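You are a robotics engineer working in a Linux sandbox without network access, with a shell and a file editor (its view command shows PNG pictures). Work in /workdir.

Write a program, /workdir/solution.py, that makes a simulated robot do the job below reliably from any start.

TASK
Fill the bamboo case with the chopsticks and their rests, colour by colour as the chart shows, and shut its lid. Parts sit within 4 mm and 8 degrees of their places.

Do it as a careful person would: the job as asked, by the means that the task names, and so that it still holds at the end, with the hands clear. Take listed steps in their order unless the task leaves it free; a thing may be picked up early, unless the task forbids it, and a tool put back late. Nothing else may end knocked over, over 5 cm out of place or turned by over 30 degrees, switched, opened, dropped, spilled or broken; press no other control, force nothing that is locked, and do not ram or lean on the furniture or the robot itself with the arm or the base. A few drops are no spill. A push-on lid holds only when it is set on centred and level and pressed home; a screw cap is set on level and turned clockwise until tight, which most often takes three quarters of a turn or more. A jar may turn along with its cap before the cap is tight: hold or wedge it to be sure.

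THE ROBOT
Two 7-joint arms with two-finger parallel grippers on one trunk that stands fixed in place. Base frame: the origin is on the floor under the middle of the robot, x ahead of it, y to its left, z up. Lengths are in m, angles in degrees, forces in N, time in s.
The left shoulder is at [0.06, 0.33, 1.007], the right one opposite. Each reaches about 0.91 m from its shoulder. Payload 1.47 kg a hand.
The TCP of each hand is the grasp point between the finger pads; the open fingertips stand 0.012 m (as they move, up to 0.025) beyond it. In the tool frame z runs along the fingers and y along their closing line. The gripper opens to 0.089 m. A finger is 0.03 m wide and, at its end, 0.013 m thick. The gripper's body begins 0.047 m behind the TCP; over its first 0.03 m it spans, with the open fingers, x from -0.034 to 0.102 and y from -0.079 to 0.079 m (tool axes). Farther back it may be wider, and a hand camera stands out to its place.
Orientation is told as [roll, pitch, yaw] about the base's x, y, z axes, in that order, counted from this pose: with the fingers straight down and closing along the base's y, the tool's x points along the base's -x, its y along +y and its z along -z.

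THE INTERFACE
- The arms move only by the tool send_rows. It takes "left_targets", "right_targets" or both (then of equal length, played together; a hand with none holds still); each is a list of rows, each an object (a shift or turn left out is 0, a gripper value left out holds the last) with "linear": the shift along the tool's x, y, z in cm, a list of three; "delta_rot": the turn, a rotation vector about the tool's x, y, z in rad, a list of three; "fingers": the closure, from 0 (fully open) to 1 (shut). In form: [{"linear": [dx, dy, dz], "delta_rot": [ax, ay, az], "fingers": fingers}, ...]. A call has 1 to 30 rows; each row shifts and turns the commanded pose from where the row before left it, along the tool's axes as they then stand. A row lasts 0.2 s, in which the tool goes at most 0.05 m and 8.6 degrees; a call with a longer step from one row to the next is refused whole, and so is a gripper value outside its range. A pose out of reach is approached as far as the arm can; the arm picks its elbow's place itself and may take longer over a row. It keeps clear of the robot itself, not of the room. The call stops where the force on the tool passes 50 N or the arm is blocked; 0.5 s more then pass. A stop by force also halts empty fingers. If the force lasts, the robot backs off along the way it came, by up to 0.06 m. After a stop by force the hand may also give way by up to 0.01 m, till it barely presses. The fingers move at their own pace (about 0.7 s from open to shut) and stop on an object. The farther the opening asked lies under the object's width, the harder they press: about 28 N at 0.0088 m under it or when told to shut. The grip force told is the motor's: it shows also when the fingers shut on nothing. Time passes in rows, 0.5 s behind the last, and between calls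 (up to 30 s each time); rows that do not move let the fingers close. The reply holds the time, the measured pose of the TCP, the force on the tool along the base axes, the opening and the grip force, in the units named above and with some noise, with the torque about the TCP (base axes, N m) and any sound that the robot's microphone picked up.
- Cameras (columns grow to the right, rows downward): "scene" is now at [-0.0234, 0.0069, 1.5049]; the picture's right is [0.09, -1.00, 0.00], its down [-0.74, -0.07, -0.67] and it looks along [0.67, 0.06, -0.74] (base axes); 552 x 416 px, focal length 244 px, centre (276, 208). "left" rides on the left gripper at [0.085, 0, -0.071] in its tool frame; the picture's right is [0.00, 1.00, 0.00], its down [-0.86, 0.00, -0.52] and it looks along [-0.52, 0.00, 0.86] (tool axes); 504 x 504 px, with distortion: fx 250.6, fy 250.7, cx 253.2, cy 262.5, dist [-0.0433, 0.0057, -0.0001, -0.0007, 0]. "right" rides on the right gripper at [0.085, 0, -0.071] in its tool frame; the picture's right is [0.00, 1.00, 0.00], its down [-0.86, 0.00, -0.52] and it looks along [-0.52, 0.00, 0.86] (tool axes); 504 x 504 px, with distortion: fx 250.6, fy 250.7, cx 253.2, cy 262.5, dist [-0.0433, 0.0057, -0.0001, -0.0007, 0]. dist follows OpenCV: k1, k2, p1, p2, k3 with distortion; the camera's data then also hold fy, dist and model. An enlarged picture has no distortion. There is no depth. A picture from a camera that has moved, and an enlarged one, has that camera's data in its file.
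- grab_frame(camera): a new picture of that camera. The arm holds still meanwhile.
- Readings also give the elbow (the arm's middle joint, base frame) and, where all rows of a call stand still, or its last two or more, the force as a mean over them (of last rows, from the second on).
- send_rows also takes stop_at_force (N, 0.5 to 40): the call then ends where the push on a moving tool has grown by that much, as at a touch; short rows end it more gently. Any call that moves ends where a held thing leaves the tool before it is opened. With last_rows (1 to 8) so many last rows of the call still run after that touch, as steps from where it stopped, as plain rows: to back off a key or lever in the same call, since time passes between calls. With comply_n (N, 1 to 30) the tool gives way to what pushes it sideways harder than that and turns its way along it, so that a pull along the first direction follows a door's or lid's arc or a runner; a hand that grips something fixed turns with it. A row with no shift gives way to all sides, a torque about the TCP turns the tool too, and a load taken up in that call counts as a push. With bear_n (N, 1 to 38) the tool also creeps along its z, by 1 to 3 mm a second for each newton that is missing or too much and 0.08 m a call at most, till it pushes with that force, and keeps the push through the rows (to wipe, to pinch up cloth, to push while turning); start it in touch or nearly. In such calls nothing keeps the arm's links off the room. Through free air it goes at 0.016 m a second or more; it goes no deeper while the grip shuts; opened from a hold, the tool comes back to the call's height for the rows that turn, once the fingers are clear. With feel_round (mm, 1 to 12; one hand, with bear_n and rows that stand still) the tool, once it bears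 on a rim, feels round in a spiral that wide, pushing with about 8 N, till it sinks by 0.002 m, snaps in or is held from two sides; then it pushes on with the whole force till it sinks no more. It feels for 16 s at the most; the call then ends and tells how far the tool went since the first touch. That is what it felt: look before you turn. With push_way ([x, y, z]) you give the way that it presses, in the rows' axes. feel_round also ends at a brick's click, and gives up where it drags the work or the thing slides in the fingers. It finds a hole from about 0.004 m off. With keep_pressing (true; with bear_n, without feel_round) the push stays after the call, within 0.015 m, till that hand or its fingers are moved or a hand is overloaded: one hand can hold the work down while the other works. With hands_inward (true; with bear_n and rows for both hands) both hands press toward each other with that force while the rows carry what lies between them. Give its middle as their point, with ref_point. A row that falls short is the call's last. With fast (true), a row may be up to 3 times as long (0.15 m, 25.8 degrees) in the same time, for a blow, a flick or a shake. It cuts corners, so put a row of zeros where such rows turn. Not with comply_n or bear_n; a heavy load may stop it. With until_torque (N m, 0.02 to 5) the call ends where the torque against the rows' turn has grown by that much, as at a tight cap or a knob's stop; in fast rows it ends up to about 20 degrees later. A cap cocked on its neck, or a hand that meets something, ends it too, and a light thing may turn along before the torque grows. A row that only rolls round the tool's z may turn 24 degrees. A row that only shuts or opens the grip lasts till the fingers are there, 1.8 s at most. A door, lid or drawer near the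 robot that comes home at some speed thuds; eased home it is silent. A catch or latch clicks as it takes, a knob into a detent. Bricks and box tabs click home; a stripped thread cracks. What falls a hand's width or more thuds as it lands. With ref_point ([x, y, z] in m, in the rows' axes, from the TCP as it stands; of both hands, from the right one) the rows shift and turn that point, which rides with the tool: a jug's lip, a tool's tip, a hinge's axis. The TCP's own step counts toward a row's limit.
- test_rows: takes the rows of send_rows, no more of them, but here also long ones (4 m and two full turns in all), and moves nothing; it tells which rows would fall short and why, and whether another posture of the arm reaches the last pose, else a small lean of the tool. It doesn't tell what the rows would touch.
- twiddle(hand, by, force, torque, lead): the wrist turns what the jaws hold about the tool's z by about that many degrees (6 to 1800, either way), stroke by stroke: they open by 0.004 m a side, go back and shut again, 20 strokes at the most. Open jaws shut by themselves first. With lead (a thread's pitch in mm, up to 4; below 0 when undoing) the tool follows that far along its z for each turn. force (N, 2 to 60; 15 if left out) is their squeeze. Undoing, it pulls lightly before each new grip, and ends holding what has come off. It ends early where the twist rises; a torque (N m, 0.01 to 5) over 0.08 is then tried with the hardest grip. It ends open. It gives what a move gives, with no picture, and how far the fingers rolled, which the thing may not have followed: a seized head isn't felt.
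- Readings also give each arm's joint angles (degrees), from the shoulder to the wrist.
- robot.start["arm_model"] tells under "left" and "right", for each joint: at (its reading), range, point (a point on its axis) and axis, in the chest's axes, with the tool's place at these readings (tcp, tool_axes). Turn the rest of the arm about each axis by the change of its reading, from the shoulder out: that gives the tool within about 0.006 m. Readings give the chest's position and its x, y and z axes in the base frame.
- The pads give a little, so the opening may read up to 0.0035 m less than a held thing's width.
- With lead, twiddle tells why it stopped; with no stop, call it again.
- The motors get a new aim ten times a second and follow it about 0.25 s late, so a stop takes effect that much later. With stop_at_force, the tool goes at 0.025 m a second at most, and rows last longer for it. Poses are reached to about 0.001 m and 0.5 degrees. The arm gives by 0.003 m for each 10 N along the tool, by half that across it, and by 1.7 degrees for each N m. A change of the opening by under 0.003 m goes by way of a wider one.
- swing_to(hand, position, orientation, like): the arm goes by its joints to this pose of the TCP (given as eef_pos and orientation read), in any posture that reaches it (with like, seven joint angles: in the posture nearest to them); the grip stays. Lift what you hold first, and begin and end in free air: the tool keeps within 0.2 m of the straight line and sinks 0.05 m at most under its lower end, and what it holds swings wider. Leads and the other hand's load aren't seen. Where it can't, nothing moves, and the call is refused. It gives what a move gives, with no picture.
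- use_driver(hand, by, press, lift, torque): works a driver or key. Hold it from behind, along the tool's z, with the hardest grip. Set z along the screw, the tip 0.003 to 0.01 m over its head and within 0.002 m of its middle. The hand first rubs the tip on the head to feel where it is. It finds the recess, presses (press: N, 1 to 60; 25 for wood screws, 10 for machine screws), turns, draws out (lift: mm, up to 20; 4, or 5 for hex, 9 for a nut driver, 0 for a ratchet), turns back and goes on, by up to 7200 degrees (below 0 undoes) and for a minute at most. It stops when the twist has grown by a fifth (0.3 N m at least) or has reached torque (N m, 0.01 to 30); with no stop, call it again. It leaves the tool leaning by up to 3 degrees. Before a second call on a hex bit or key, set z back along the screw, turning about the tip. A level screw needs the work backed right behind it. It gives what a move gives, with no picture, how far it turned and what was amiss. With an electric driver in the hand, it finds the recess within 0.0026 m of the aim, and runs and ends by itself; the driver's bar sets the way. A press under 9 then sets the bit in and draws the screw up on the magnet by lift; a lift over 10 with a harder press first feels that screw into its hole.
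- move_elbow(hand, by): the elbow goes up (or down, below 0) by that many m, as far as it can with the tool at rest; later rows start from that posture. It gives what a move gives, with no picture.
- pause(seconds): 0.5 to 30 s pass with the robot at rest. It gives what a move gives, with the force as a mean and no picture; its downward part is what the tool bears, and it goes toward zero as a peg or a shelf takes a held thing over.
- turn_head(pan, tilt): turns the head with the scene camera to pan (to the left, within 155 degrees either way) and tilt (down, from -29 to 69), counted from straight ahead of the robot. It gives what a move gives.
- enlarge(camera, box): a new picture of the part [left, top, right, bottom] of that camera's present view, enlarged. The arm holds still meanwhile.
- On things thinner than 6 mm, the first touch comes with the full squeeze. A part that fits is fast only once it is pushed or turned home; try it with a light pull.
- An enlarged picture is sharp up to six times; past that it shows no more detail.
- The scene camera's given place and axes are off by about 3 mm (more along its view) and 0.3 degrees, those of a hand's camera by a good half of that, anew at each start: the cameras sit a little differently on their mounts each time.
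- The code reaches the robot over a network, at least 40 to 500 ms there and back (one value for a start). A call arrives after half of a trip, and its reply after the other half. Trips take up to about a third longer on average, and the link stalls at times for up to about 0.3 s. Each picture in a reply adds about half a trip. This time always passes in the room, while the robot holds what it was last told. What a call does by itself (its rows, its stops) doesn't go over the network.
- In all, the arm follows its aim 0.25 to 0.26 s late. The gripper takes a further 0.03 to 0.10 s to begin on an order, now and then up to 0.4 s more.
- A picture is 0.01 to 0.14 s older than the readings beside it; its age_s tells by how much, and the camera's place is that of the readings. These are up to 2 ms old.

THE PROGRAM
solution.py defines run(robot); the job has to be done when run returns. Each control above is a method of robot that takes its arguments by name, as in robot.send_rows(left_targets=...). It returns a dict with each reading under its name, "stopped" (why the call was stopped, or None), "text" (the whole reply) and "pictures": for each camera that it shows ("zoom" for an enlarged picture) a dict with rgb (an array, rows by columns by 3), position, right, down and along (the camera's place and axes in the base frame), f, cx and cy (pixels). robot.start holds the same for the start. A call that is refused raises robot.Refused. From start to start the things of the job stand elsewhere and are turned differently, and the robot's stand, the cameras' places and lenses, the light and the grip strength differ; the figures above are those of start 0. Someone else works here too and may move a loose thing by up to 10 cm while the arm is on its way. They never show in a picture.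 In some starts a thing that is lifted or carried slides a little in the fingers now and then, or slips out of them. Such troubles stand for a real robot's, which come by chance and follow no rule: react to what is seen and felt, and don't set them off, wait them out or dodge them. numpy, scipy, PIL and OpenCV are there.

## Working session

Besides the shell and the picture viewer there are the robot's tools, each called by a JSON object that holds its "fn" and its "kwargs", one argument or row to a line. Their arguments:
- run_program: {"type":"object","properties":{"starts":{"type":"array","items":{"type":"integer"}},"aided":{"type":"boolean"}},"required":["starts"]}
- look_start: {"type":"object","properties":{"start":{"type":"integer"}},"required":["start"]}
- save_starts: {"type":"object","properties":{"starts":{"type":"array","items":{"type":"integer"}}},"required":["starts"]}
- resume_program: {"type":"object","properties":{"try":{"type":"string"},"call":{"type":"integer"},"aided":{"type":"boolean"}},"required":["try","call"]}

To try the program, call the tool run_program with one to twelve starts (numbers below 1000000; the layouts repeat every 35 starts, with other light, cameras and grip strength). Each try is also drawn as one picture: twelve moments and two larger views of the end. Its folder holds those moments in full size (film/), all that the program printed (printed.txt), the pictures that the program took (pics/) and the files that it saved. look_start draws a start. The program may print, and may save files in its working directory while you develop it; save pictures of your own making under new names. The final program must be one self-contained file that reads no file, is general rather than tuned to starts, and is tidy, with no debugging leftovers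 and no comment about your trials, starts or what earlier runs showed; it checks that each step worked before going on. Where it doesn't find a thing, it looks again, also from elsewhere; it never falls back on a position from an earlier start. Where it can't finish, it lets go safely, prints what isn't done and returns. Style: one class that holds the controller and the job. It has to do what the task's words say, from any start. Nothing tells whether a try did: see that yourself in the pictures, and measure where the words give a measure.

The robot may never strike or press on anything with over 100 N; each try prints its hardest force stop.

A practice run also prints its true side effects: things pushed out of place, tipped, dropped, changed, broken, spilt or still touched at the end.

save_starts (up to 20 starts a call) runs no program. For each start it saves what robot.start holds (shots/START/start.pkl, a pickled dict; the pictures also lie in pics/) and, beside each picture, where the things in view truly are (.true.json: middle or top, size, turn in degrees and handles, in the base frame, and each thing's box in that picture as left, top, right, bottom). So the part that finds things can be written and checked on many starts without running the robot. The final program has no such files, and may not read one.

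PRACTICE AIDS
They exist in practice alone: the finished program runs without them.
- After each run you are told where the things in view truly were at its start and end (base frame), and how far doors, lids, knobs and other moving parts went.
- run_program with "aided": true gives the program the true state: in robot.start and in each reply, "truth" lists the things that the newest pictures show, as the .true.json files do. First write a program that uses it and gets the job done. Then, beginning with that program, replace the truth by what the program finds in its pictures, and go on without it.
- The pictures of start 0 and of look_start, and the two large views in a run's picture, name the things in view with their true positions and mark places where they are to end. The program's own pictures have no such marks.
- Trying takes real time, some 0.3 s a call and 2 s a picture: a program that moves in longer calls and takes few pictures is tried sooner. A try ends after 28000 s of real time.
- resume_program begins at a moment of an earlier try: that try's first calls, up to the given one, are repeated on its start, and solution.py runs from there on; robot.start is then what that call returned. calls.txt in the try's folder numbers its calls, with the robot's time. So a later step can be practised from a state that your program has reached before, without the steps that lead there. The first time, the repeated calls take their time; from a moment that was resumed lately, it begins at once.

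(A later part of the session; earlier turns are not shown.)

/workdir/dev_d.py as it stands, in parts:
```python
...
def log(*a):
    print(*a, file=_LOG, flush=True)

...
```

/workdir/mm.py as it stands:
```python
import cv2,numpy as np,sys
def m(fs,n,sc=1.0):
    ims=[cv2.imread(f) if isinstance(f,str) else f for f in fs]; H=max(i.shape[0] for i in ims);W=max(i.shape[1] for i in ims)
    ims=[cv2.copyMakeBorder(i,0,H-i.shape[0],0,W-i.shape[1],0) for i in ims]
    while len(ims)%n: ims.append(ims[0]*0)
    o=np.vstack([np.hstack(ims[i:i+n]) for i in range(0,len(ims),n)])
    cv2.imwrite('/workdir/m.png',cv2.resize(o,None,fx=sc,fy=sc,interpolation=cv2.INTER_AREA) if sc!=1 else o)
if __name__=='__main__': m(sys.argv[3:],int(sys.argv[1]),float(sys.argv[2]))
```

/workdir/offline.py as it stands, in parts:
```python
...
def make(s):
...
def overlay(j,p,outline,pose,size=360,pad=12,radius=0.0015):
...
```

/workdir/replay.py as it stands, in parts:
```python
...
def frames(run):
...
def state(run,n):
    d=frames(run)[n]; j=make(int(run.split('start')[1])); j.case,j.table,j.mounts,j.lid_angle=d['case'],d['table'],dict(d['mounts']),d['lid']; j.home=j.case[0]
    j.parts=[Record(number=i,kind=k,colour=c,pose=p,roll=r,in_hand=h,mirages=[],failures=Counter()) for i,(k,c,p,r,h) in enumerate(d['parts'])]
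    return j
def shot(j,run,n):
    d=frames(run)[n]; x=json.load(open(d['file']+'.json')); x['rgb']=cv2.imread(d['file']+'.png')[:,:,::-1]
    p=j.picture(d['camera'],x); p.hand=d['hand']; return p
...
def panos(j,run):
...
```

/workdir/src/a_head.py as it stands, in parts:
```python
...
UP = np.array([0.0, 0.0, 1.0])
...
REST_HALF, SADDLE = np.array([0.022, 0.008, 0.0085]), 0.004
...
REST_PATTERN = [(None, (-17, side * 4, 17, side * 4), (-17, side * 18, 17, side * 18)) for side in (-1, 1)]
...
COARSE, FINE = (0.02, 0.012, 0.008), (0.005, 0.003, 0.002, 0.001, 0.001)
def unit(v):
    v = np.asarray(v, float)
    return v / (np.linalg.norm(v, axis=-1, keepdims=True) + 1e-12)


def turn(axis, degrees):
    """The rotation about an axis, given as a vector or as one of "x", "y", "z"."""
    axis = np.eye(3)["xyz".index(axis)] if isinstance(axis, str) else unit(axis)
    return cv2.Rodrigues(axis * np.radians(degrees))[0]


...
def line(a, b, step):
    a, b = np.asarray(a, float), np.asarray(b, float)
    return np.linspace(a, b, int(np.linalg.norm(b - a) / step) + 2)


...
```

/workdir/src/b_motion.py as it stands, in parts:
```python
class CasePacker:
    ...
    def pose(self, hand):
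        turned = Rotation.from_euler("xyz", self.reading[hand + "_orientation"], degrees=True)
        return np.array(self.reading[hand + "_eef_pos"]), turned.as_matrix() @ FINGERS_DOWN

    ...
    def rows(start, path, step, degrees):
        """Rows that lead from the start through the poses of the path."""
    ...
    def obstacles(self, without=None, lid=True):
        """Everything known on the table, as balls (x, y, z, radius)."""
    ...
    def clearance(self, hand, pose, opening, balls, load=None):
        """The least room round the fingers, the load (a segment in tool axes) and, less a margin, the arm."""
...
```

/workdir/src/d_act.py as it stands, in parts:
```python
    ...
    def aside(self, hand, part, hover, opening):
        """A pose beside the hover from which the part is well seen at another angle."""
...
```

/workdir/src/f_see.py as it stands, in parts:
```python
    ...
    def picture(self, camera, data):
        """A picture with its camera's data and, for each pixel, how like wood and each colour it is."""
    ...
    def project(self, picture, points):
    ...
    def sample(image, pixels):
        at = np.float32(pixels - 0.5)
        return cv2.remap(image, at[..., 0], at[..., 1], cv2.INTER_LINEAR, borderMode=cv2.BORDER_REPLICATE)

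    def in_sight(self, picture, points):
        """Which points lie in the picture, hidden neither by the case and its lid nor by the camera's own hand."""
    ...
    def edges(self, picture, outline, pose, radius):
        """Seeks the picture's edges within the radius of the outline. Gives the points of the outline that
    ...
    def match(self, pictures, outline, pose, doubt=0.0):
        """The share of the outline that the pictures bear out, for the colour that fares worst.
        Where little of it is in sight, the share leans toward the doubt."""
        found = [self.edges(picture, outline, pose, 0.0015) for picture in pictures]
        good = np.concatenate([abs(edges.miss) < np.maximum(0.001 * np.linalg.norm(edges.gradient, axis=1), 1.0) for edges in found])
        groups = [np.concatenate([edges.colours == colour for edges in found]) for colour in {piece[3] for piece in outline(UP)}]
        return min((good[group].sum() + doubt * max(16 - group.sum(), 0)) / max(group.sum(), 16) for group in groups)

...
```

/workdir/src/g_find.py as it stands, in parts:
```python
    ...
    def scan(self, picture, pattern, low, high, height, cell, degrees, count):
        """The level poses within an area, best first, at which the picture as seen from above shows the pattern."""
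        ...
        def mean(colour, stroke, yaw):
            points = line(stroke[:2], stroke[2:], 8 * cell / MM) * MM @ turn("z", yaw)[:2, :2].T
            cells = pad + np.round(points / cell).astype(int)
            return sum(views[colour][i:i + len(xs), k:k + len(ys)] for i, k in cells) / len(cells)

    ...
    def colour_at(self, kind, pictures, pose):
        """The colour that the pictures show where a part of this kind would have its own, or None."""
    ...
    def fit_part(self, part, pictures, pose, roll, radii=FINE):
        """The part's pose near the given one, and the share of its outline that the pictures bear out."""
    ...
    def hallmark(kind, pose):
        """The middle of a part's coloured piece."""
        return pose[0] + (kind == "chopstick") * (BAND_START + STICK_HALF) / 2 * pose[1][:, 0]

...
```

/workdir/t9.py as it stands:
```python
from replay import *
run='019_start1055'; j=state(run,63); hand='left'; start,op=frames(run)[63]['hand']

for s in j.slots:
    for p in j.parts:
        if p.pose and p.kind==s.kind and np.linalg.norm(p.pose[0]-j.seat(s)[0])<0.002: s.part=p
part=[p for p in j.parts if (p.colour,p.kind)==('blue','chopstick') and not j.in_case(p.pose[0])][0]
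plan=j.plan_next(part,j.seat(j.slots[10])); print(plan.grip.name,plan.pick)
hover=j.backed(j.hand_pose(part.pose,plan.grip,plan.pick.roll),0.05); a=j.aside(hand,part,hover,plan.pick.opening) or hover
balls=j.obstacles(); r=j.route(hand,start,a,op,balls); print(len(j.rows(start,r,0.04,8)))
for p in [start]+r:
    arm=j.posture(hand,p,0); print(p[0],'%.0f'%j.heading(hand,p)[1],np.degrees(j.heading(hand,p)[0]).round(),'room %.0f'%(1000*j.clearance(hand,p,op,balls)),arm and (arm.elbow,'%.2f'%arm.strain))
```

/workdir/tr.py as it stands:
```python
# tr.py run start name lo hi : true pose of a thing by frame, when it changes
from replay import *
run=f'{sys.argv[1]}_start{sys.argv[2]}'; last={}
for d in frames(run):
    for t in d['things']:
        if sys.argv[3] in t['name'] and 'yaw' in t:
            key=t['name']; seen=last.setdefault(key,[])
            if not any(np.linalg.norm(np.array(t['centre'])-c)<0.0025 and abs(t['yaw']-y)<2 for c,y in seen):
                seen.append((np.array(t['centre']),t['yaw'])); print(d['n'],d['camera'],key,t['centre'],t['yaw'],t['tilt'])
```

```bash
cd /workdir && cat >> t9.py <<'E'
E
python - <<'E'
exec(open('/workdir/t9.py').read().split('balls=j.obs')[0])
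balls=j.obstacles(); print(op,start[0],hover[0],j.aside(hand,part,hover,plan.pick.opening))
for w in (op,0.05,0.03,0.0166): print(w,1000*j.clearance(hand,start,w,balls),1000*j.clearance(hand,hover,w,balls),1000*j.clearance(hand,a,w,balls))
print(j.lid_angle,j.case[0],frames(run)[62]['hand'][0][0])
E
```

```text
(180, 0.025) namespace(roll=-20, opening=0.016566666666666667, cost=np.float64(2.120740622410503))
0.0798 [0.65 0.21 0.91] [0.73 0.47 0.82] None
0.0798 130.92614986796912 -4.328336463065187 -4.328336463065187
0.05 139.844244719231 6.386463140930561 6.386463140930561
0.03 141.68579483650623 6.386463140930561 6.386463140930561
0.0166 141.38543238450484 6.386463140930561 6.386463140930561
120.75 [0.65 0.23 0.74] [0.6  0.21 0.91]
```

```bash
cd /workdir && python tr.py 019 1051 'bamboo case'; python tr.py 019 1051 'red chopstick rest'; grep -v "guess\|known\|parked\|swung" runs/019_start1051/log.txt | sed -n '14,110p' | cut -c1-200
```

```text
0 left bamboo case [0.638, 0.108, 0.753] -97.0 0
53 right bamboo case [0.649, 0.126, 0.753] -88.0 0
0 left red chopstick rest [0.498, -0.097, 0.748] -32.0 0
34 left red chopstick rest [0.559, -0.013, 0.753] 0.0 0
53 right red chopstick rest [0.595, 0.001, 0.753] 5.0 0
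calibrated [0.97 0.88 0.95 0.98 0.95 0.92 0.99 0.91 0.92] [638.5 108.4 739.6] {'scene': array([-4. , -0.4,  0.8,  2.8,  1.9,  3.4]), 'left': array([-1.6, -0.3, -0.2,  0.7, -1.4, -0.6]), 'right': array
      #8
      #9
      #10
      #11
    lid 120.75 0.91 shut 0.07
  CLOSER
      #12
      #13
  CLOSER
      #14
      #15
  SEARCH [('blue', 'chopstick')] [0.63854171 0.10839282 0.73963107]
      #16
      #17
    REGAIN CASE
    case [0. 0. 0.] 0.01 0.97
    lid 122.25 1.00 shut 0.03
      #18
      #19
    case [-0.  -0.3  0. ] 0.00 0.99
    lid 124.5 1.00 shut 0.13
  CLOSER
      #20
      #21
red chopstick 0.084 right cost 1.3 (0, 0.025) pitch 0 rolls 0 21 direct clock 233.5 486 droop 0.051
      #22
      #23
    examine red chopstick 0.98 1.00 0 [ 1.1 -0.2 -1.8] [ 0.  -0.1 -0.3] TRUE-est [-0.3  1.   1.9] yaw 0.2 tilt 0 z [0.754, 0.761]
    creep [-0.2  0.3 -0.2] [-0.4, -0.6, -0.7] False
    gripped 0.0067 of 0.0066 [0.3, -2.1, 0.8]
    lifted 0.0067 [0.3, 1.1, -0.2]
      #24
    case [-0.3  0.  -0. ] 0.02 1.00
    creep [-0.5  0.4 -0.9] [0.3, 0.7, 0.8] False
    lowered [ 1.  -0.3  0.2] [-0.7, 0.0, 0.0] False
      #25
      #26
    case [-0.2 -0.   0. ] 0.09 0.95
    examine red chopstick 0.96 0.92 0 [-0.7  2.  -0.2] [-0.  -0.3  0.2] TRUE-est [ 0.5 -1.2  0.6] yaw 0.0 tilt 0 z [0.754, 0.761]
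  SEATED
red chopstick 0.068 left cost 3.1 (180, 0.0) pitch 0 rolls 0 14 direct clock 280.1 526 droop 0.002
      #27
      #28
    examine red chopstick 0.97 0.93 0 [-0.8  0.1  0.8] [ 0.   0.3 -0.1] TRUE-est [ 0.2 -0.3 -0. ] yaw 0.2 tilt 0 z [0.754, 0.761]
    creep [-0.1  0.2  0.9] [-0.1, -0.9, 0.1] False
    gripped 0.0060 of 0.0060 [-1.3, -0.6, 0.4]
    lifted 0.006 [1.2, -0.3, 0.0]
      #29
    case [0.2 0.6 0. ] 0.04 0.93
    creep [ 1.3 -0.1 -1.2] [-0.7, -0.2, -0.9] False
    lowered [-0.3 -0.8  0.8] [0.4, 0.5, -0.4] False
      #30
      #31
    case [-0.2  0.1  0. ] 0.01 0.90
    examine red chopstick 0.89 0.92 0 [-0.1  1.8 -1.2] [-0.   0.1  0.2] TRUE-est [ 1.  -0.2  1.6] yaw -0.2 tilt 0 z [0.754, 0.761]
  SEATED
red rest 0.076 left cost 4.0 (0, 0.0) pitch 0 rolls 0 8 direct clock 323.7 563 droop 0.002
      #32
      #33
    examine red rest 0.85 1.00 0 [2.  1.  0.3] [ 0.   0.  -0.1] TRUE-est [-1.7  0.7  0.2] yaw -0.2 tilt 0 z [0.74, 0.757]
    creep [ 0.3 -1.2 -0.5] [0.1, 0.2, 0.2] False
    gripped 0.0164 of 0.0160 [0.4, 0.1, 0.7]
    lifted 0.0161 [-0.7, 0.2, -0.4]
    MOVE FAILED left stopped in row 9 (left hand): the held thing left the tool; the commanded pose is now the measured one [-125.6 -170.3   50.9] 63.5 [28.9, 30.6, -0.8, 94.3, -1.3, 51.7, 48.5] [0.7,
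    SLIPPED
  SEARCH [('red', 'rest')] [0.6    0.0463 0.8584]
      #34
      #35
  ROOM None
yellow chopstick 0.046 left cost 0.5 (180, 0.0) pitch 0 rolls 0 0 direct clock 347.7 595 droop -0.001
      #36
      #37
    examine yellow chopstick 0.97 0.97 0 [ 0.  -0.   0.8] [-0.   0.7 -0.1] TRUE-est [-0.  -0.1 -0.1] yaw 0.2 tilt 0 z [0.754, 0.761]
    creep [ 0.5 -0.7  0.9] [-0.1, 0.1, -0.5] False
    gripped 0.0061 of 0.0060 [-0.5, -0.2, 0.8]
    lifted 0.0061 [-0.4, 0.6, -0.1]
      #38
    case [ 0.   0.2 -0. ] 0.00 0.99
    creep [ 0.3 -0.   1.4] [-0.1, 0.1, -0.1] False
    lowered [ 0.2 -0.1  0.4] [-0.2, 0.3, -0.1] False
      #39
      #40
    case [0.4 0.2 0. ] 0.05 0.98
    examine yellow chopstick 0.84 0.88 0 [-0.6  0.6  0.2] [ 0.   0.2 -0.1] TRUE-est [ 0.9 -0.2  0.2] yaw 0.1 tilt 0 z [0.754, 0.761]
  SEATED
yellow chopstick 0.030 left cost 3.1 (180, 0.0) pitch 0 rolls 0 14 direct clock 383.6 645 droop 0.002
      #41
      #42
    examine yellow chopstick 0.00 0.00 0 [-4.4 -0.6 -1.2] [-0.   0.7 -0.4] TRUE-est [  18.5 -256.5    2. ] yaw 83.5 tilt 0 z [0.754, 0.761]
  SEARCH [('yellow', 'chopstick')] [0.6678 0.3282 0.8277]
      #43
      #44
    REGAIN CASE
    case [ 0.1 -0.  -0. ] 0.02 0.95
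    lid 128.25 1.00 shut 0.04
      #45
```

```bash
cd /workdir && python tr.py 019 1051 'yellow chopstick' | grep -v rest; grep "guess yellow chop\|known yellow chop\|guess blue chop" runs/019_start1051/log.txt | head -24 | cut -c1-140;  grep -v "guess\|known\|parked\|swung\|  case \[\|#" runs/019_start1051/log.txt | sed -n '56,84p' | cut -c1-250
```

```text
0 left yellow chopstick [0.7, 0.327, 0.758] 0.0 0
0 left yellow chopstick [0.7, -0.241, 0.758] 180.0 0
38 left yellow chopstick [0.681, 0.069, 0.788] -97.0 0
39 left yellow chopstick [0.681, 0.07, 0.758] -97.0 0
53 right yellow chopstick [0.696, 0.096, 0.758] -88.0 0
53 right yellow chopstick [0.765, -0.049, 0.743] -148.0 135
      guess yellow chopstick [0.7   0.327 0.757] 0.99 0 2
  known yellow chopstick [0.7   0.327 0.757] 0 TRUE-est [-0.  -0.1  0.7] yaw 0.1 tilt 0 z [0.754, 0.761]
      guess blue chopstick [0.7   0.299 0.757] 0.94 0 2
      guess yellow chopstick [ 0.699 -0.239  0.761] 0.52 0 2
      guess yellow chopstick [0.492 0.445 0.755] 0.00 0 2
      guess yellow chopstick [0.476 0.435 0.762] 0.00 0 2
      guess yellow chopstick [0.638 0.47  0.75 ] 0.00 0 2
      guess yellow chopstick [ 0.699 -0.239  0.761] 0.52 0 2
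      guess yellow chopstick [ 0.534 -0.244  0.759] 0.00 0 2
      guess yellow chopstick [ 0.566 -0.236  0.757] 0.04 0 2
      guess yellow chopstick [ 0.544 -0.239  0.761] 0.06 0 2
      guess yellow chopstick [ 0.699 -0.239  0.761] 0.52 0 2
      guess yellow chopstick [ 0.535 -0.244  0.759] 0.00 0 2
      guess yellow chopstick [0.82  0.333 0.753] 0.06 0 3
      guess yellow chopstick [0.791 0.294 0.754] 0.04 0 3
      guess yellow chopstick [0.825 0.327 0.758] 0.47 0 2
      guess yellow chopstick [0.728 0.327 0.757] 0.57 0 1
      guess yellow chopstick [0.669 0.327 0.757] 0.70 0 2
      guess yellow chopstick [0.482 0.418 0.759] 0.00 0 2
      guess yellow chopstick [0.406 0.256 0.758] 0.02 0 1
      guess yellow chopstick [0.406 0.256 0.758] 0.03 0 1
      guess yellow chopstick [0.434 0.269 0.759] 0.05 0 1
      guess yellow chopstick [0.404 0.276 0.75 ] 0.09 0 1
  known yellow chopstick [0.669 0.327 0.757] 0 TRUE-est [30.9 -0.2  0.4] yaw 0.1 tilt 0 z [0.754, 0.761]
yellow chopstick 0.030 right cost 2.6 (0, 0.0) pitch 0 rolls 0 28 direct clock 451.4 760 droop 0.001
    examine yellow chopstick 0.95 0.93 0 [-0.4 -0.2  1.2] [-0.   0.4 -0.5] TRUE-est [0.8 0.5 0.4] yaw 0.2 tilt 0 z [0.754, 0.761]
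    creep [-0.2 -0.4 -0.9] [0.7, -0.8, 0.2] False
    gripped 0.0062 of 0.0060 [1.4, -1.2, -0.6]
    lifted 0.0062 [-0.7, 0.1, 0.6]
    MOVE FAILED right stopped in row 13 (right hand): the force on the tool passed its limit at 67 N (the readings are from after the stop); the commanded pose is now the measured one [  24.3 -117.5   49.3] 24.4 [28.5, 37.0, -0.9, 89.0, -20.6, 39.1, 
    PUT BACK
    MOVE FAILED right stopped in row 4 (right hand): the held thing left the tool; the commanded pose is now the measured one [-14.6 134.3  13.5] 63.9 [23.4, 34.3, -1.5, 96.3, -21.4, 33.2, -21.4] [0.6, -1.4, 0.7]
  SEARCH [('yellow', 'chopstick')] [ 0.6666 -0.0998  0.8901]
  ROOM None
  ROOM None
green chopstick 0.008 right cost 0.6 (0, 0.0) pitch 0 rolls 0 7 direct clock 496.2 813 droop 0.003
    examine green chopstick 0.98 0.97 0 [-0.3  1.7 -2.4] [-0.  -1.8 -1.5] TRUE-est [0.6 0.9 1. ] yaw 0.2 tilt 0 z [0.754, 0.761]
    creep [-0.7 -0.  -0.5] [0.0, 0.8, 0.2] False
    gripped 0.0060 of 0.0060 [-0.1, -0.3, 0.6]
    lifted 0.006 [0.0, 0.3, -0.2]
    MOVE FAILED right stopped in row 11 (right hand): the force on the tool passed its limit at 78 N (the readings are from after the stop); the commanded pose is now the measured one [  30.6 -121.1  107.3] 26.9 [19.2, 40.2, 10.0, 69.9, -9.9, 65.7, -
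    PUT BACK
    SOUND ['heard: thud']
green chopstick 0.008 right cost 0.7 (0, 0.025) pitch 0 rolls 0 7 direct clock 530.8 845 droop 0.004
    examine green chopstick 0.97 0.97 0 [-1.2  9.2  5.6] [ 0.1  3.4 -6.5] TRUE-est [ 0.7  0.8 -0.5] yaw 0.7 tilt 3 z [0.752, 0.771]
green chopstick 0.008 right cost 1.1 (0, 0.045) pitch 0 rolls 0 0 direct clock 534.7 851 droop -0.003
    examine green chopstick 0.98 0.96 0 [-0.2  0.1  0.6] [-0.   0.2  0.1] TRUE-est [ 0.9  0.8 -1.1] yaw 0.6 tilt 3 z [0.752, 0.771]
    creep [-0.2 -0.3  0. ] [-0.9, -0.2, 0.3] False
    gripped 0.0073 of 0.0070 [0.0, -1.3, 0.4]
    lifted 0.0073 [0.7, 0.1, 0.2]
    REGAIN CASE
    lid 0.0 0.81 shut 0.81
    lid 0.75 0.78 shut 0.70
```

```bash
cd /workdir && cat > t6.py <<'E'
from replay import *
run=sys.argv[1]+'_start'+sys.argv[2]; s=int(sys.argv[2]); n=11
j=state(run,n); P=[next(panos(j,run))]+[shot(j,run,k) for k in range(8,n+1)]
T=make(s).parts; rows=[]
for t in [t for t in T if (t.colour,t.kind[0])==(sys.argv[3],sys.argv[4])][int(sys.argv[5]):][:1]:
    r=j.fit_part(t,P,t.pose,0,(0.007,)+FINE); print(t.pose[0],r.share,1000*(r.pose[0]-t.pose[0]),j.colour_at(t.kind,P,r.pose))
    ol=partial(j.part_outline,t,0)
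    for p in P:
        E=j.edges(p,ol,r.pose,0.0015); good=abs(E.miss)<np.maximum(0.001*np.linalg.norm(E.gradient,axis=1),1.0)
        print(p.camera,{str(c):(int(good[E.colours==c].sum()),int((E.colours==c).sum())) for c in set(E.colours)})
    rows.append(np.hstack([overlay(j,p,ol,r.pose,size=440) for p in P if len(j.edges(p,ol,r.pose,0.0015).points)]))
cv2.imwrite('m.png',np.vstack(rows))
E
python t6.py 019 1051 yellow c 1; for s in 1069 1058 1050; do grep -c CLOSER runs/019_start$s/log.txt; grep "guess black rest" runs/019_start$s/log.txt | awk '{print $4,$5,$6,$7,$8,$9,$10}' | sort | uniq -c | sort -k5 -r | head -0; done
```

```text
[ 0.7  -0.24  0.76] 0.5222222222222223 [-0.66  2.39  2.52] yellow
scene {'yellow': (14, 30), 'wood': (25, 36)}
right {'yellow': (13, 30), 'wood': (25, 25)}
right {'yellow': (20, 30), 'wood': (12, 23)}
left {}
left {}
1
1
0
```

View /workdir/m.png

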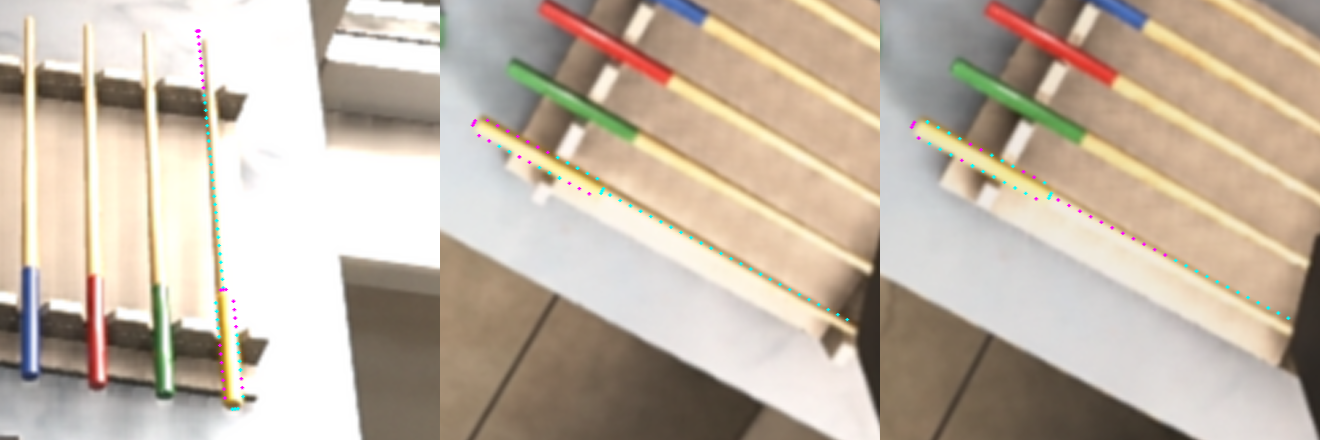

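```bash
cd /workdir && for s in 1069 1058 1050; do echo == $s; grep -n "black rest\|SEARCH\|ROOM\|GONE" runs/019_start$s/log.txt | grep -v "guess.* 0\.[0-3]" | cut -c1-150 | awk '!seen[$2 $3 $4 $5 $6 $7]++' | head -14; done
```

```text
== 1069
52:      guess black rest [ 0.407 -0.04   0.749] 0.70 0 2
54:      guess black rest [ 0.774 -0.3    0.748] 0.76 0 0
55:  known black rest [ 0.774 -0.3    0.748] 0 TRUE-est [295.2 338.7  -0.5] yaw 72.2 tilt 0 z [0.74, 0.757]
111:  SEARCH [('red', 'rest')] [0.592  0.2665 0.8464]
320:black rest -0.076 right cost 11.9 ends pitch 0 rolls 0 -8 STOPOVER clock 711.7 1040 droop 0.012
324:    examine black rest 0.24 0.00 0 [-1.5 -5.1  0.1] [ 0.   0.  -5.3] TRUE-est [263.6 369.7  -0.5] yaw 77.5 tilt 0 z [0.74, 0.757]
330:      guess black rest [ 0.735 -0.255  0.748] 0.56 0 0
331:      guess black rest [ 0.719 -0.231  0.748] 0.47 0 0
335:      guess black rest [ 0.742 -0.237  0.748] 0.59 0 0
336:      guess black rest [ 0.849 -0.202  0.748] 0.41 0 0
337:  SEARCH [('black', 'rest')] [ 0.7547 -0.3016  0.8165]
344:  known black rest [0.611 0.116 0.748] 0 TRUE-est [216.9 137.1  -0.4] yaw -17.2 tilt 0 z [0.74, 0.757]
345:  ROOM None
418:NOT DONE not in its place: black rest
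== 1058
135:      guess black rest [0.641 0.657 0.748] 0.71 0 0
137:      guess black rest [0.618 0.651 0.748] 0.50 0 0
138:      guess black rest [ 0.532 -0.166  0.748] 0.71 180 2
140:      guess black rest [ 0.818 -0.103  0.749] 0.59 0 2
141:      guess black rest [ 0.818 -0.131  0.749] 0.58 0 2
144:      guess black rest [ 0.818 -0.159  0.749] 0.63 0 2
146:      guess black rest [0.739 0.605 0.749] 0.52 0 2
147:      guess black rest [0.754 0.6   0.748] 0.46 180 2
149:      guess black rest [0.717 0.602 0.749] 0.53 0 2
154:  known black rest [0.641 0.309 0.748] 0 TRUE-est [-47.7 485.4   0.3] yaw 0.4 tilt 0 z [0.74, 0.757]
390:  ROOM [-0.01254015 -0.0357898   0.        ]
482:  ROOM None
542:NOT DONE not in its place: black rest
== 1050
52:  known black rest [0.967 0.271 0.748] 0 TRUE-est [-474.2  373.4   -0. ] yaw 24.1 tilt 0 z [0.74, 0.757]
196:  ROOM None
407:NOT DONE not in its place: green chopstick, black rest
```

```bash
cd /workdir && cat > t10.py <<'E'
from replay import *
out=[]
for s,locs in ((1069,[(0.407,-0.04),(0.774,-0.3),(0.611,0.116)]),(1058,[(0.533,-0.167),(0.641,0.657),(0.818,-0.159),(0.641,0.309)]),(1050,[(0.538,-0.153),(0.967,0.271)])):
    run='019_start%d'%s; j=state(run,11); P=[next(panos(j,run))]+[shot(j,run,k) for k in range(8,12)]
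    part=j.parts[-1]
    for x,y in locs:
        c=np.array([x,y,j.table+0.0085]); Q=[p for p in P if j.in_sight(p,c[None]+0.008*UP)[0]]
        if not Q: continue
        r=max((j.fit_part(part,Q,(c,turn('z',a)),0,(0.007,)+FINE) for a in range(0,180,15)),key=lambda r:r.share)
        print(s,x,y,'%.2f'%r.share,len(Q))
        out+=[overlay(j,p,partial(j.part_outline,part,0),r.pose,size=200,pad=20) for p in Q]
while len(out)%7: out.append(out[0]*0)
cv2.imwrite('m.png',np.vstack([np.hstack(out[i:i+7]) for i in range(0,len(out),7)]))
E
python t10.py
```

```text
1069 0.407 -0.04 0.71 3
1069 0.774 -0.3 0.71 1
1069 0.611 0.116 0.52 2
1058 0.533 -0.167 0.71 3
1058 0.641 0.657 0.79 1
1058 0.818 -0.159 0.63 3
1058 0.641 0.309 0.75 2
1050 0.538 -0.153 0.79 3
1050 0.967 0.271 0.96 1
```

View /workdir/m.png

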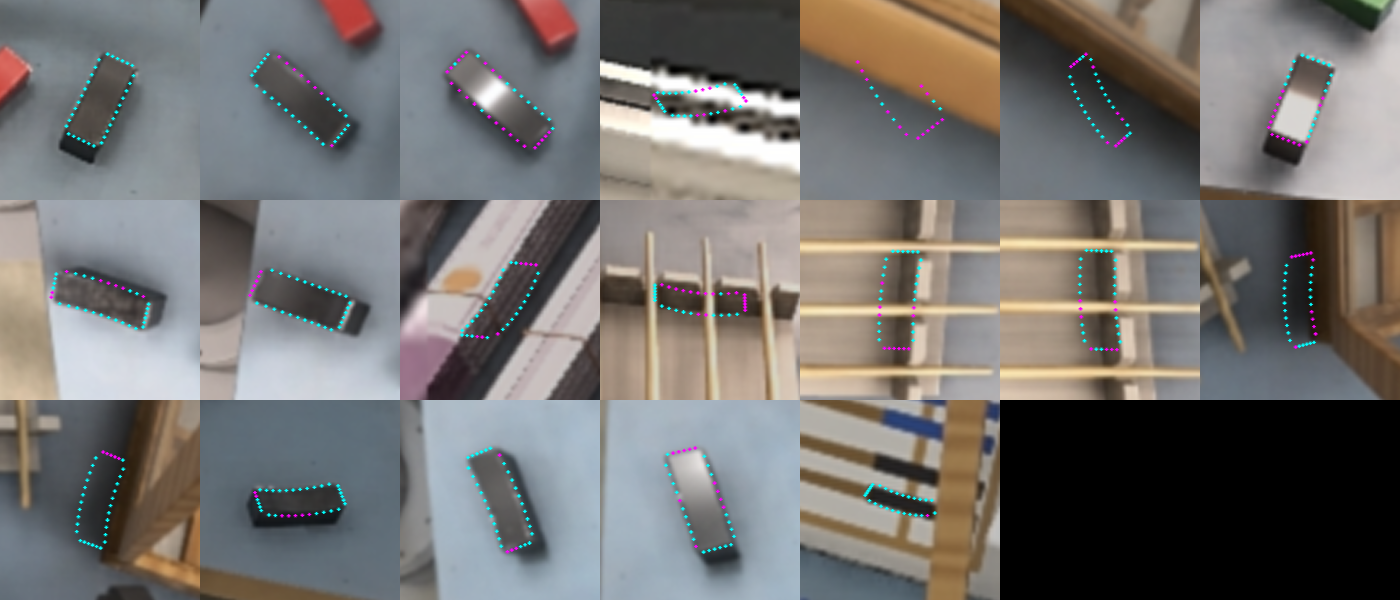

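```bash
cd /workdir && cat > t11.py <<'E'
from replay import *
def contrasts(j,part,picture,pose):
    p,R=pose
    corners=j.project(picture,p+(np.array(list(product((-1,1),repeat=3)))*(REST_HALF-[0,0,0.001]))@R.T)
    hull=cv2.convexHull(np.float32(corners))[:,0]; mid=hull.mean(0)
    span=max(0.0025*picture.focal[0]/np.linalg.norm(p-picture.eye),2.0); out=[]
    for a,b in zip(hull,np.roll(hull,-1,0)):
        n=unit((b-a)[::-1]*[1,-1]); n*=np.sign(n@(a-mid)); pts=line(a,b,span)[1:-1]
        if len(pts):
            f=lambda im:(j.sample(im,(pts-span*n)[None])-j.sample(im,(pts+span*n)[None]))[0]
            out.append(np.maximum(f(picture.like[part.colour]),abs(f(picture.light))*0.7))
    return np.concatenate(out) if out else np.zeros(1)
if __name__=='__main__':
  for s in sys.argv[1:]:
    run='019_start'+s; j=state(run,11); P=[next(panos(j,run))]+[shot(j,run,k) for k in range(8,12)]
    T=make(int(s)).parts; part=j.parts[-1]; x,y,_=j.case[0]; o=[]; seen=[]
    pattern=[(c or 'black',*st) for c,*st in REST_PATTERN]
    G=[(t,t.pose) for t in T if t.kind=='rest']+[(part,g) for p in P for _,g in j.scan(p,pattern,(x-0.35,y-0.55),(x+0.3,y+0.55),j.table+0.0085,0.002,10,6) if min(np.linalg.norm(j.hallmark(t.kind,t.pose)[:2]-g[0][:2]) for t in T)>0.02]
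    for t,g in G:
        Q=[p for p in P if j.in_sight(p,g[0][None]+0.008*UP)[0]]
        if not Q: continue
        r=j.fit_part(t,Q,g,0,(0.007,)+FINE)
        if r.share<0.5 and t is part or any(np.linalg.norm(r.pose[0]-q)<0.01 for q in seen): continue
        seen.append(r.pose[0]); C=[contrasts(j,t,p,r.pose) for p in Q]
        o.append('%s %.2f [%s]'%('FALSE' if t is part else t.colour,r.share,' '.join('%d/%d'%(100*np.percentile(c,15),100*np.median(c)) for c in C)))
    print(s,'; '.join(o),flush=True)
E
python t11.py 1069 1058 1050 1051 > o1.txt & python t11.py 1055 1076 1056 1068; wait; cat o1.txt
```

```text
1055 red 0.98 [51/64 15/29 12/20]; yellow 1.00 [14/35 9/15 8/13]; green 0.93 [30/37 14/29 18/27]; blue 0.96 [31/38 13/22 23/28]; black 0.91 [33/55 20/32 7/19]
1076 red 0.89 [10/25 41/61 58/73]; yellow 1.00 [23/35 10/17 13/27]; green 0.86 [4/40 48/62 45/59]; blue 0.90 [23/34 13/22 29/36]; black 0.65 [2/31 16/37 29/37]; FALSE 0.65 [0/10]; FALSE 0.62 [0/2]
1056 red 0.92 [40/53 11/20 18/43]; yellow 1.00 [16/19 7/14 11/18]; green 0.95 [29/46 24/43 14/28]; blue 0.94 [32/38 0/23]; black 0.90 [27/46 8/23 33/44]; FALSE 0.50 [19/21]; FALSE 0.62 [0/2 0/0]; FALSE 0.74 [0/3]
1068 red 0.95 [12/34 29/45 30/46]; yellow 1.00 [10/23 7/11 14/20]; green 0.86 [7/23 31/40 26/48]; blue 0.91 [29/34 13/16 21/32]; black 0.65 [7/43 6/20 14/31]
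1069 red 0.96 [40/49 27/42 10/21]; yellow 1.00 [13/21 6/8 13/21]; green 0.89 [22/32 23/48 32/46]; blue 0.95 [32/39 9/27 22/32]; black 0.71 [18/32 16/27 7/13]; FALSE 0.56 [22/29]; FALSE 0.76 [0/2]; FALSE 0.88 [1/13]; FALSE 0.62 [0/6]; FALSE 0.59 [2/8]; FALSE 0.68 [8/17]
1058 red 0.96 [22/32 31/43 37/62]; yellow 1.00 [11/15 7/14 0/16]; green 0.91 [4/19 17/39 40/44]; blue 0.96 [33/36 32/37 11/21]; black 0.70 [6/27 25/33 24/42]; FALSE 0.71 [9/25]; FALSE 0.65 [3/25]; FALSE 0.51 [7/30 0/8 0/2]; FALSE 0.74 [4/9 2/6]
1050 red 0.88 [44/52 14/20 9/22 12/26]; yellow 1.00 [15/20 0/10]; green 0.91 [14/21 15/37 23/33]; blue 0.97 [32/39 25/35 31/35]; black 0.79 [29/40 22/33 6/19]; FALSE 0.96 [0/5]; FALSE 0.56 [3/13 0/7 1/5]
1051 red 0.93 [34/49 33/65 30/41]; yellow 1.00 [4/17 10/15 8/11]; green 0.71 [0/18 43/58 19/43]; blue 1.00 [32/39 28/34 33/40]; black 0.85 [5/26 25/29 14/21]
```

```bash
cd /workdir && grep -v "guess\|parked\|swung\|#" runs/019_start1050/log.txt | grep -n "green chop\|ROOM\|SEARCH" | cut -c1-200 | head -20; echo; grep -v "guess\|parked\|swung\|#" runs/019_start1056/log.txt | grep -n "red chop\|ROOM\|SEARCH" | cut -c1-200 | head -24
```

```text
10:  known green chopstick [ 0.749 -0.212  0.757] 0 TRUE-est [-0.9  0.8  1. ] yaw -0.1 tilt 0 z [0.754, 0.761]
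14:  known green chopstick [0.749 0.412 0.757] 0 TRUE-est [ 0.7 -0.8  0.6] yaw -0.3 tilt 0 z [0.754, 0.761]
93:green chopstick 0.008 left cost 0.9 (180, 0.0) pitch 10 rolls 0 7 direct clock 387.8 536 droop 0.022
94:    examine green chopstick 0.95 0.97 0 [ 0.4 -0.5  0.9] [0.  0.1 0. ] TRUE-est [ 0.3 -0.3 -0.3] yaw -0.3 tilt 0 z [0.754, 0.761]
102:    examine green chopstick 0.89 0.92 0 [-0.6 -0.3 -0. ] [ 0.  -0.4  0.5] TRUE-est [0.6 1.  0.5] yaw -0.6 tilt 0 z [0.754, 0.761]
104:green chopstick -0.008 right cost 2.8 (0, 0.025) pitch 0 rolls 0 21 direct clock 421.0 570 droop 0.001
105:    examine green chopstick 1.00 1.00 0 [-0.3 -0.2  0.4] [-0.   1.4  0.2] TRUE-est [-0.6  1.   0.6] yaw -0.3 tilt 0 z [0.754, 0.761]
113:    examine green chopstick 0.76 0.92 0 [-1.2  1.5 -3.2] [ 0.  -2.6 -0.4] TRUE-est [0.4 0.9 3.6] yaw -0.2 tilt 0 z [0.754, 0.761]
114:  ROOM None
208:  ROOM None
216:  inspect green chopstick 0.95 [ 1.   0.2 -2.6] [-0.  -1.2 -0.3] TRUE-est [ 2.  -0.2  0.4] yaw 0.0 tilt 0 z [0.754, 0.761]
223:  ROOM None
224:  ROOM None
232:  inspect green chopstick 0.85 [ 0.8 -0.4 -1.6] [ 0.  -1.4 -0.3] TRUE-est [ 2.1 -0.6  0.4] yaw 0.0 tilt 0 z [0.754, 0.761]
239:  ROOM None
240:  ROOM None
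250:  inspect green chopstick 0.93 [ 1.2  0.1 -3.4] [ 0.  -1.6 -0.3] TRUE-est [ 1.9 -0.2  0.4] yaw 0.0 tilt 0 z [0.754, 0.761]
257:NOT DONE not in its place: green chopstick, black rest

8:  known red chopstick [ 0.749 -0.235  0.757] 0 TRUE-est [-0.9 -0.3  0.5] yaw -0.1 tilt 0 z [0.754, 0.761]
12:  known red chopstick [0.749 0.333 0.757] 0 TRUE-est [0.6 0.1 1.1] yaw -0.3 tilt 0 z [0.754, 0.761]
24:red chopstick 0.084 left cost 2.0 (180, 0.0) pitch 10 rolls 0 21 direct clock 130.9 303 droop 0.024
25:    examine red chopstick 0.95 0.94 0 [-0.5 -0.3  0.8] [-0.   0.3 -0.1] TRUE-est [1.1 0.4 0.4] yaw -0.1 tilt 0 z [0.754, 0.761]
33:    examine red chopstick 0.89 0.96 0 [ 0.9 -0.4 -0.3] [-0.  -0.3  0.2] TRUE-est [-0.2  0.4  0.9] yaw -0.2 tilt 13 z [0.754, 0.762]
35:red chopstick 0.068 right cost 2.6 (0, 0.025) pitch 0 rolls 0 28 direct clock 176.1 356 droop -0.003
36:    examine red chopstick 0.98 0.97 0 [ 0.1 -0.   0.2] [-0.   0.4  0. ] TRUE-est [-1.  -0.3  0.3] yaw -0.1 tilt 0 z [0.754, 0.761]
44:    examine red chopstick 0.98 0.96 0 [-0.8 -1.4  0.3] [-0.   0.1 -0.3] TRUE-est [-0.2  0.9  0.2] yaw 0.0 tilt 45 z [0.753, 0.763]
213:  inspect red chopstick 0.86 [ 1.7  0.3 -0. ] [-0.   0.2  0.3] TRUE-est [1.9 1.  0.6] yaw -0.3 tilt 0 z [0.754, 0.761]
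214:  inspect red chopstick 0.94 [ 0.5 -1.5  1. ] [-0.   1.2  0.7] TRUE-est [0.1 0.  0.6] yaw -0.3 tilt 45 z [0.753, 0.763]
215:  inspect red chopstick 0.84 [ 1.   0.2 -4.4] [-0.  -1.8 -0.5] TRUE-est [0.1 0.  0.6] yaw -0.3 tilt 45 z [0.753, 0.763]
230:  SEARCH [('red', 'chopstick')] [0.70641837 0.04074527 0.73943874]
231:  known red chopstick [0.774 0.005 0.753] 0 TRUE-est [-1.4 -0.5  5.1] yaw 0.2 tilt 45 z [0.753, 0.763]
232:  ROOM None
234:  inspect red chopstick 0.92 [ 1.8  0.9 -0.4] [ 0.  -0.2  0. ] TRUE-est [1.9 1.2 0.6] yaw -0.3 tilt 0 z [0.754, 0.761]
248:  ROOM None
250:  inspect red chopstick 0.92 [ 1.8  0.8 -0.1] [ 0.  -0.3  0. ] TRUE-est [1.7 1.3 0.6] yaw -0.3 tilt 0 z [0.754, 0.761]
264:NOT DONE not in its place: red chopstick
```

```bash
cd /workdir && for s in 1076 1068; do grep -v "#\|parked\|swung" runs/019_start$s/log.txt | tail -7 | cut -c1-170; grep "^lid" runs/019_start$s/log.txt; done; cat > sm.py <<'E'
# summary of a run's logs
import re,sys,glob,numpy as np
def vs(l): return [np.array([float(x) for x in m.replace(',',' ').split()]) for m in re.findall(r'\[([-\d., e+]+)\]',l)]
for f in sorted(glob.glob(f'runs/{sys.argv[1]}_start*/log.txt')):
    L=[l.rstrip() for l in open(f) if not l.startswith('      ')]; s=f.split('start')[1].split('/')[0]; o=[]; cur=None; n=0
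    for i,l in enumerate(L):
        if re.match(r'(red|yellow|green|blue|black) ',l):
            w=l.split(); new=w[0]+w[1][0]+w[2]
            if new==cur: o.append('again:'+w[0]+w[1][0]+('/stop' if 'STOPOVER' in prev else ''))
            cur=new; prev=l; n=0
        if l.startswith('    lifted'): n=-1
        if l.startswith('    creep') and n<0:
            n-=1
            if n==-3: o.append('feel:'+cur)
        if l.startswith('    examine') and 'TRUE' in l:
            v=vs(l); top=v[-1][1]
            if n<0 and top>0.7645: o.append('HIGH:'+cur)
            if n==0 and (np.linalg.norm(v[0])>6 or float(l.split()[3])<0.55): o.append('MOVED?:'+cur)
        for k in ('SLIPPED','PUT BACK','NO ROUTE','MOVE FAILED','SEARCH','REGAIN','CLOSER','SOUND','GONE','ROOM','DRAG','Traceback','NOT DONE','MIRAGE'):
            if k in l: o.append(k)
    out=[]
    for x in o:
        if out and out[-1][0]==x: out[-1][1]+=1
        else: out.append([x,1])
    print(s,L[-1],' '.join(x+('*%d'%k if k>1 else '') for x,k in out)[:500])
E
python sm.py 019
```

```text
    MOVE FAILED left None [ 161.9 -405.4  -77.7] 94.0 [77.9, 117.7, -100.6, 153.4, -175.6, 142.6, 66.0] [-0.2, -0.9, 0.6]
  shut? 0.87 [  2.2 106.9  27.6] [ 0.5 -0.   0.1]
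    MOVE FAILED left None [ 158.  -393.1  -75.9] 92.3 [74.7, 117.9, -101.6, 153.5, -174.7, 146.0, 64.9] [0.0, 0.1, 0.5]
    MOVE FAILED left None [ 153.1 -379.9  -72.4] 90.1 [70.5, 118.2, -103.6, 153.2, -174.0, 150.3, 64.0] [0.5, 1.0, -0.2]
    MOVE FAILED left None [ 127.7 -316.6    2.9] 82.4 [43.6, 114.1, -121.7, 147.3, -159.2, 169.0, 78.1] [-0.3, -0.1, 0.3]
    MOVE FAILED left None [ 127.8 -316.6    2.7] 82.5 [43.6, 114.1, -121.6, 147.3, -159.2, 169.1, 78.1] [0.1, -0.4, 1.1]
END 1518
lid namespace(hand='left', side=-1, facing=1, radius=0.18, slant=0, skew=0, last_skew=-30, cost=np.float64(0.8058947917255468))
lid namespace(hand='left', side=-1, facing=1, radius=0.18, slant=-25, skew=0, last_skew=-30, cost=np.float64(1.0566393770709945))
  arc 34 [ 0.2 -0.3 -0.4] None [0.2, -2.4, -1.5] 0.041
    SOUND ['heard: thud']
  arc 22 [ 0.  -0.7 -0.7] None [-1.4, -0.2, -0.5] 0.0414
  arc 11 [ 0.6 -1.3  3.1] None [-1.8, -2.0, 5.3] 0.0414
  out None [-1.1, 0.1, 3.2]
  shut? 0.99 [ -0.8 107.   27.6] [ 0.3  0.  -0.2]
END 1209
lid namespace(hand='right', side=1, facing=-1, radius=0.18, slant=0, skew=0, last_skew=-30, cost=0.5625)
1050 END 1132 again:redr MOVED?:redr0.076 again:redr ROOM again:greenr/stop again:bluec again:blackc ROOM*5 NOT DONE
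1051 END 5705 CLOSER*2 SEARCH REGAIN CLOSER MOVE FAILED SLIPPED SEARCH ROOM MOVED?:yellowc0.030 SEARCH REGAIN again:yellowc MOVE FAILED PUT BACK MOVE FAILED SEARCH ROOM*2 MOVE FAILED PUT BACK SOUND again:greenc MOVED?:greenc0.008 again:greenc REGAIN PUT BACK ROOM*9 SEARCH REGAIN GONE SEARCH REGAIN ROOM*12 SEARCH REGAIN GONE SEARCH REGAIN GONE CLOSER ROOM SEARCH CLOSER*2 REGAIN CLOSER*13 ROOM SEARCH CLOSER*2 REGAIN CLOSER*12 ROOM*11 NOT DONE
1055 END 1006 feel:yellowr0.038 ROOM feel:bluec-0.030 REGAIN MOVE FAILED again:bluec REGAIN NOT DONE
1056 END 1189 CLOSER feel:redr0.076 feel:bluer-0.038 feel:blackr-0.076 HIGH:blackr-0.076 again:blackr feel:blackr-0.076 SEARCH ROOM*2 NOT DONE
1058 END 1425 CLOSER again:redc/stop again:yellowc/stop again:greenc/stop feel:greenr0.000 again:bluec/stop ROOM feel:bluec-0.030 REGAIN again:blackc/stop ROOM*3 NOT DONE
1068 END 1209 CLOSER feel:yellowr0.038 MOVE FAILED again:bluec feel:bluer-0.038 MOVED?:blackc-0.084 again:blackc SOUND
1069 END 1179 MOVE FAILED again:redc SEARCH CLOSER again:redr/stop feel:redr0.076 feel:greenr0.000 MOVED?:blackr-0.076 SEARCH ROOM*3 NOT DONE
1076 END 1518 CLOSER*4 feel:redr0.076 MOVE FAILED again:yellowc*2 feel:yellowr0.038 MOVE FAILED again:greenc again:bluec*2 ROOM feel:bluec-0.046 REGAIN NO ROUTE REGAIN SOUND MOVE FAILED*8
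```

```bash
cd /workdir && grep -v "#\|guess" runs/019_start1076/log.txt | sed -n '/^lid/,$p' | head -40 | cut -c1-190; grep -h "MOVE FAILED" runs/019_start{1068,1069,1076}/log.txt | head -4 | cut -c1-260;  grep -v "#\|guess" runs/019_start1068/log.txt | sed -n '/^lid/,$p' | head -12 | cut -c1-190
```

```text
lid namespace(hand='left', side=-1, facing=1, radius=0.18, slant=0, skew=0, last_skew=-30, cost=np.float64(0.8058947917255468))
    NO ROUTE left [0.7323 0.046  0.8789] [0.53155506 0.2869654  0.92078197]
    parked left [-52.4, -24.3, 9.8, 126.4, 4.2, 77.9, -44.5] 0.002
  shut? 0.53 [-14.4 102.2  27.6] [-2.4 -0.  -2.3]
    REGAIN CASE
    case [-0.  -0.1 -0. ] 0.02 0.90
    lid 120.75 0.89 shut 0.10
    case [-0.  0. -0.] 0.02 0.97
    lid 120.75 0.89 shut 0.20
lid namespace(hand='left', side=-1, facing=1, radius=0.18, slant=-25, skew=0, last_skew=-30, cost=np.float64(1.0566393770709945))
  in None [-0.6, -0.8, 0.5]
  arc 117 [-0.2  0.3 -0.1] None [1.0, 0.3, 0.6] 0.0196
  arc 105 [-0.   0.3  0.1] None [0.4, -1.0, 0.3] 0.0164
  arc 93 [ 1.1 -0.3 -1.2] None [-0.8, 0.5, -0.4] 0.0144
  arc 81 [-0.5 -1.9  0.4] None [0.0, 0.3, -0.2] 0.0161
  arc 70 [-0.8  1.3 -0.4] None [-0.1, -0.5, -0.2] 0.0198
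  arc 58 [1.5 0.2 0.6] None [-0.5, -1.8, 0.1] 0.0232
  arc 46 [-0.6  0.5  0.8] None [-2.1, -0.5, -1.1] 0.0288
  arc 34 [-0.9  0.1 -2.1] None [-1.4, -0.3, -0.6] 0.0405
  arc 23 [ 1.2 17.4 32.4] None [-2.5, -1.1, -1.8] 0.042
    SOUND ['heard: thud']
    MOVE FAILED left None [ 184.3 -463.5 -156.3] 97.2 [95.4, 118.0, -85.6, 149.3, -174.8, 122.0, 62.3] [0.0, 0.3, -0.6]
    MOVE FAILED left None [ 181.  -454.3 -154.8] 96.2 [94.3, 117.6, -85.8, 150.2, -175.2, 124.0, 60.4] [1.1, 1.2, 0.2]
    MOVE FAILED left None [ 165.5 -417.   -80.1] 96.4 [81.3, 116.9, -99.0, 153.4, -176.3, 139.1, 67.2] [-0.6, 0.6, 0.4]
    MOVE FAILED left None [ 161.9 -405.4  -77.7] 94.0 [77.9, 117.7, -100.6, 153.4, -175.6, 142.6, 66.0] [-0.2, -0.9, 0.6]
  shut? 0.87 [  2.2 106.9  27.6] [ 0.5 -0.   0.1]
    MOVE FAILED left None [ 158.  -393.1  -75.9] 92.3 [74.7, 117.9, -101.6, 153.5, -174.7, 146.0, 64.9] [0.0, 0.1, 0.5]
    MOVE FAILED left None [ 153.1 -379.9  -72.4] 90.1 [70.5, 118.2, -103.6, 153.2, -174.0, 150.3, 64.0] [0.5, 1.0, -0.2]
    MOVE FAILED left None [ 127.7 -316.6    2.9] 82.4 [43.6, 114.1, -121.7, 147.3, -159.2, 169.0, 78.1] [-0.3, -0.1, 0.3]
    MOVE FAILED left None [ 127.8 -316.6    2.7] 82.5 [43.6, 114.1, -121.6, 147.3, -159.2, 169.1, 78.1] [0.1, -0.4, 1.1]
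END 1518
    MOVE FAILED left stopped in row 4 (left hand): the held thing left the tool; the commanded pose is now the measured one [  5.7  -5.7 -35.7] 0.1 [0.9, 29.8, 4.9, 110.5, 13.8, 29.5, -5.6] [0.0, -0.2, 0.1]
    MOVE FAILED left stopped in row 3 (left hand): the held thing left the tool; the commanded pose is now the measured one [  6.3  -7.2 -42.3] 0.1 [9.9, 38.4, -40.1, 105.3, 50.7, 50.2, 122.5] [-0.4, 0.0, 0.6]
    MOVE FAILED left stopped in row 4 (left hand): the held thing left the tool; the commanded pose is now the measured one [  6.   -6.7 -41.9] 0.3 [-1.6, 34.0, -1.0, 103.4, 19.6, 34.7, -16.7] [1.1, 0.0, 0.5]
    MOVE FAILED left stopped in row 7 (left hand): the held thing left the tool; the commanded pose is now the measured one [  3.1   0.5 -15. ] 0.2 [5.4, 36.3, -15.5, 95.9, 15.6, 40.1, -17.7] [0.5, 0.3, 0.0]
lid namespace(hand='right', side=1, facing=-1, radius=0.18, slant=0, skew=0, last_skew=-30, cost=0.5625)
  in None [-0.3, -0.3, -0.7]
  arc 115 [-0.1  0.5  1.6] None [-0.2, 0.1, 0.1] 0.0144
  arc 104 [-0.7  0.5  0.5] None [-0.3, -0.3, 0.6] 0.0165
  arc 92 [0.4 0.5 0.2] None [-0.4, 0.9, 0.0] 0.0185
  arc 80 [ 0.4 -0.5  0. ] None [0.1, -0.1, 0.0] 0.0207
  arc 69 [-0.8  0.3  1.1] None [-0.4, -0.3, -0.5] 0.0229
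  arc 57 [ 1.1 -1.4 -0.2] None [0.0, -1.3, -0.6] 0.0272
  arc 46 [-1.5  0.7  0. ] None [-1.1, -1.0, -0.2] 0.0323
  arc 34 [ 0.2 -0.3 -0.4] None [0.2, -2.4, -1.5] 0.041
    SOUND ['heard: thud']
  arc 22 [ 0.  -0.7 -0.7] None [-1.4, -0.2, -0.5] 0.0414
```

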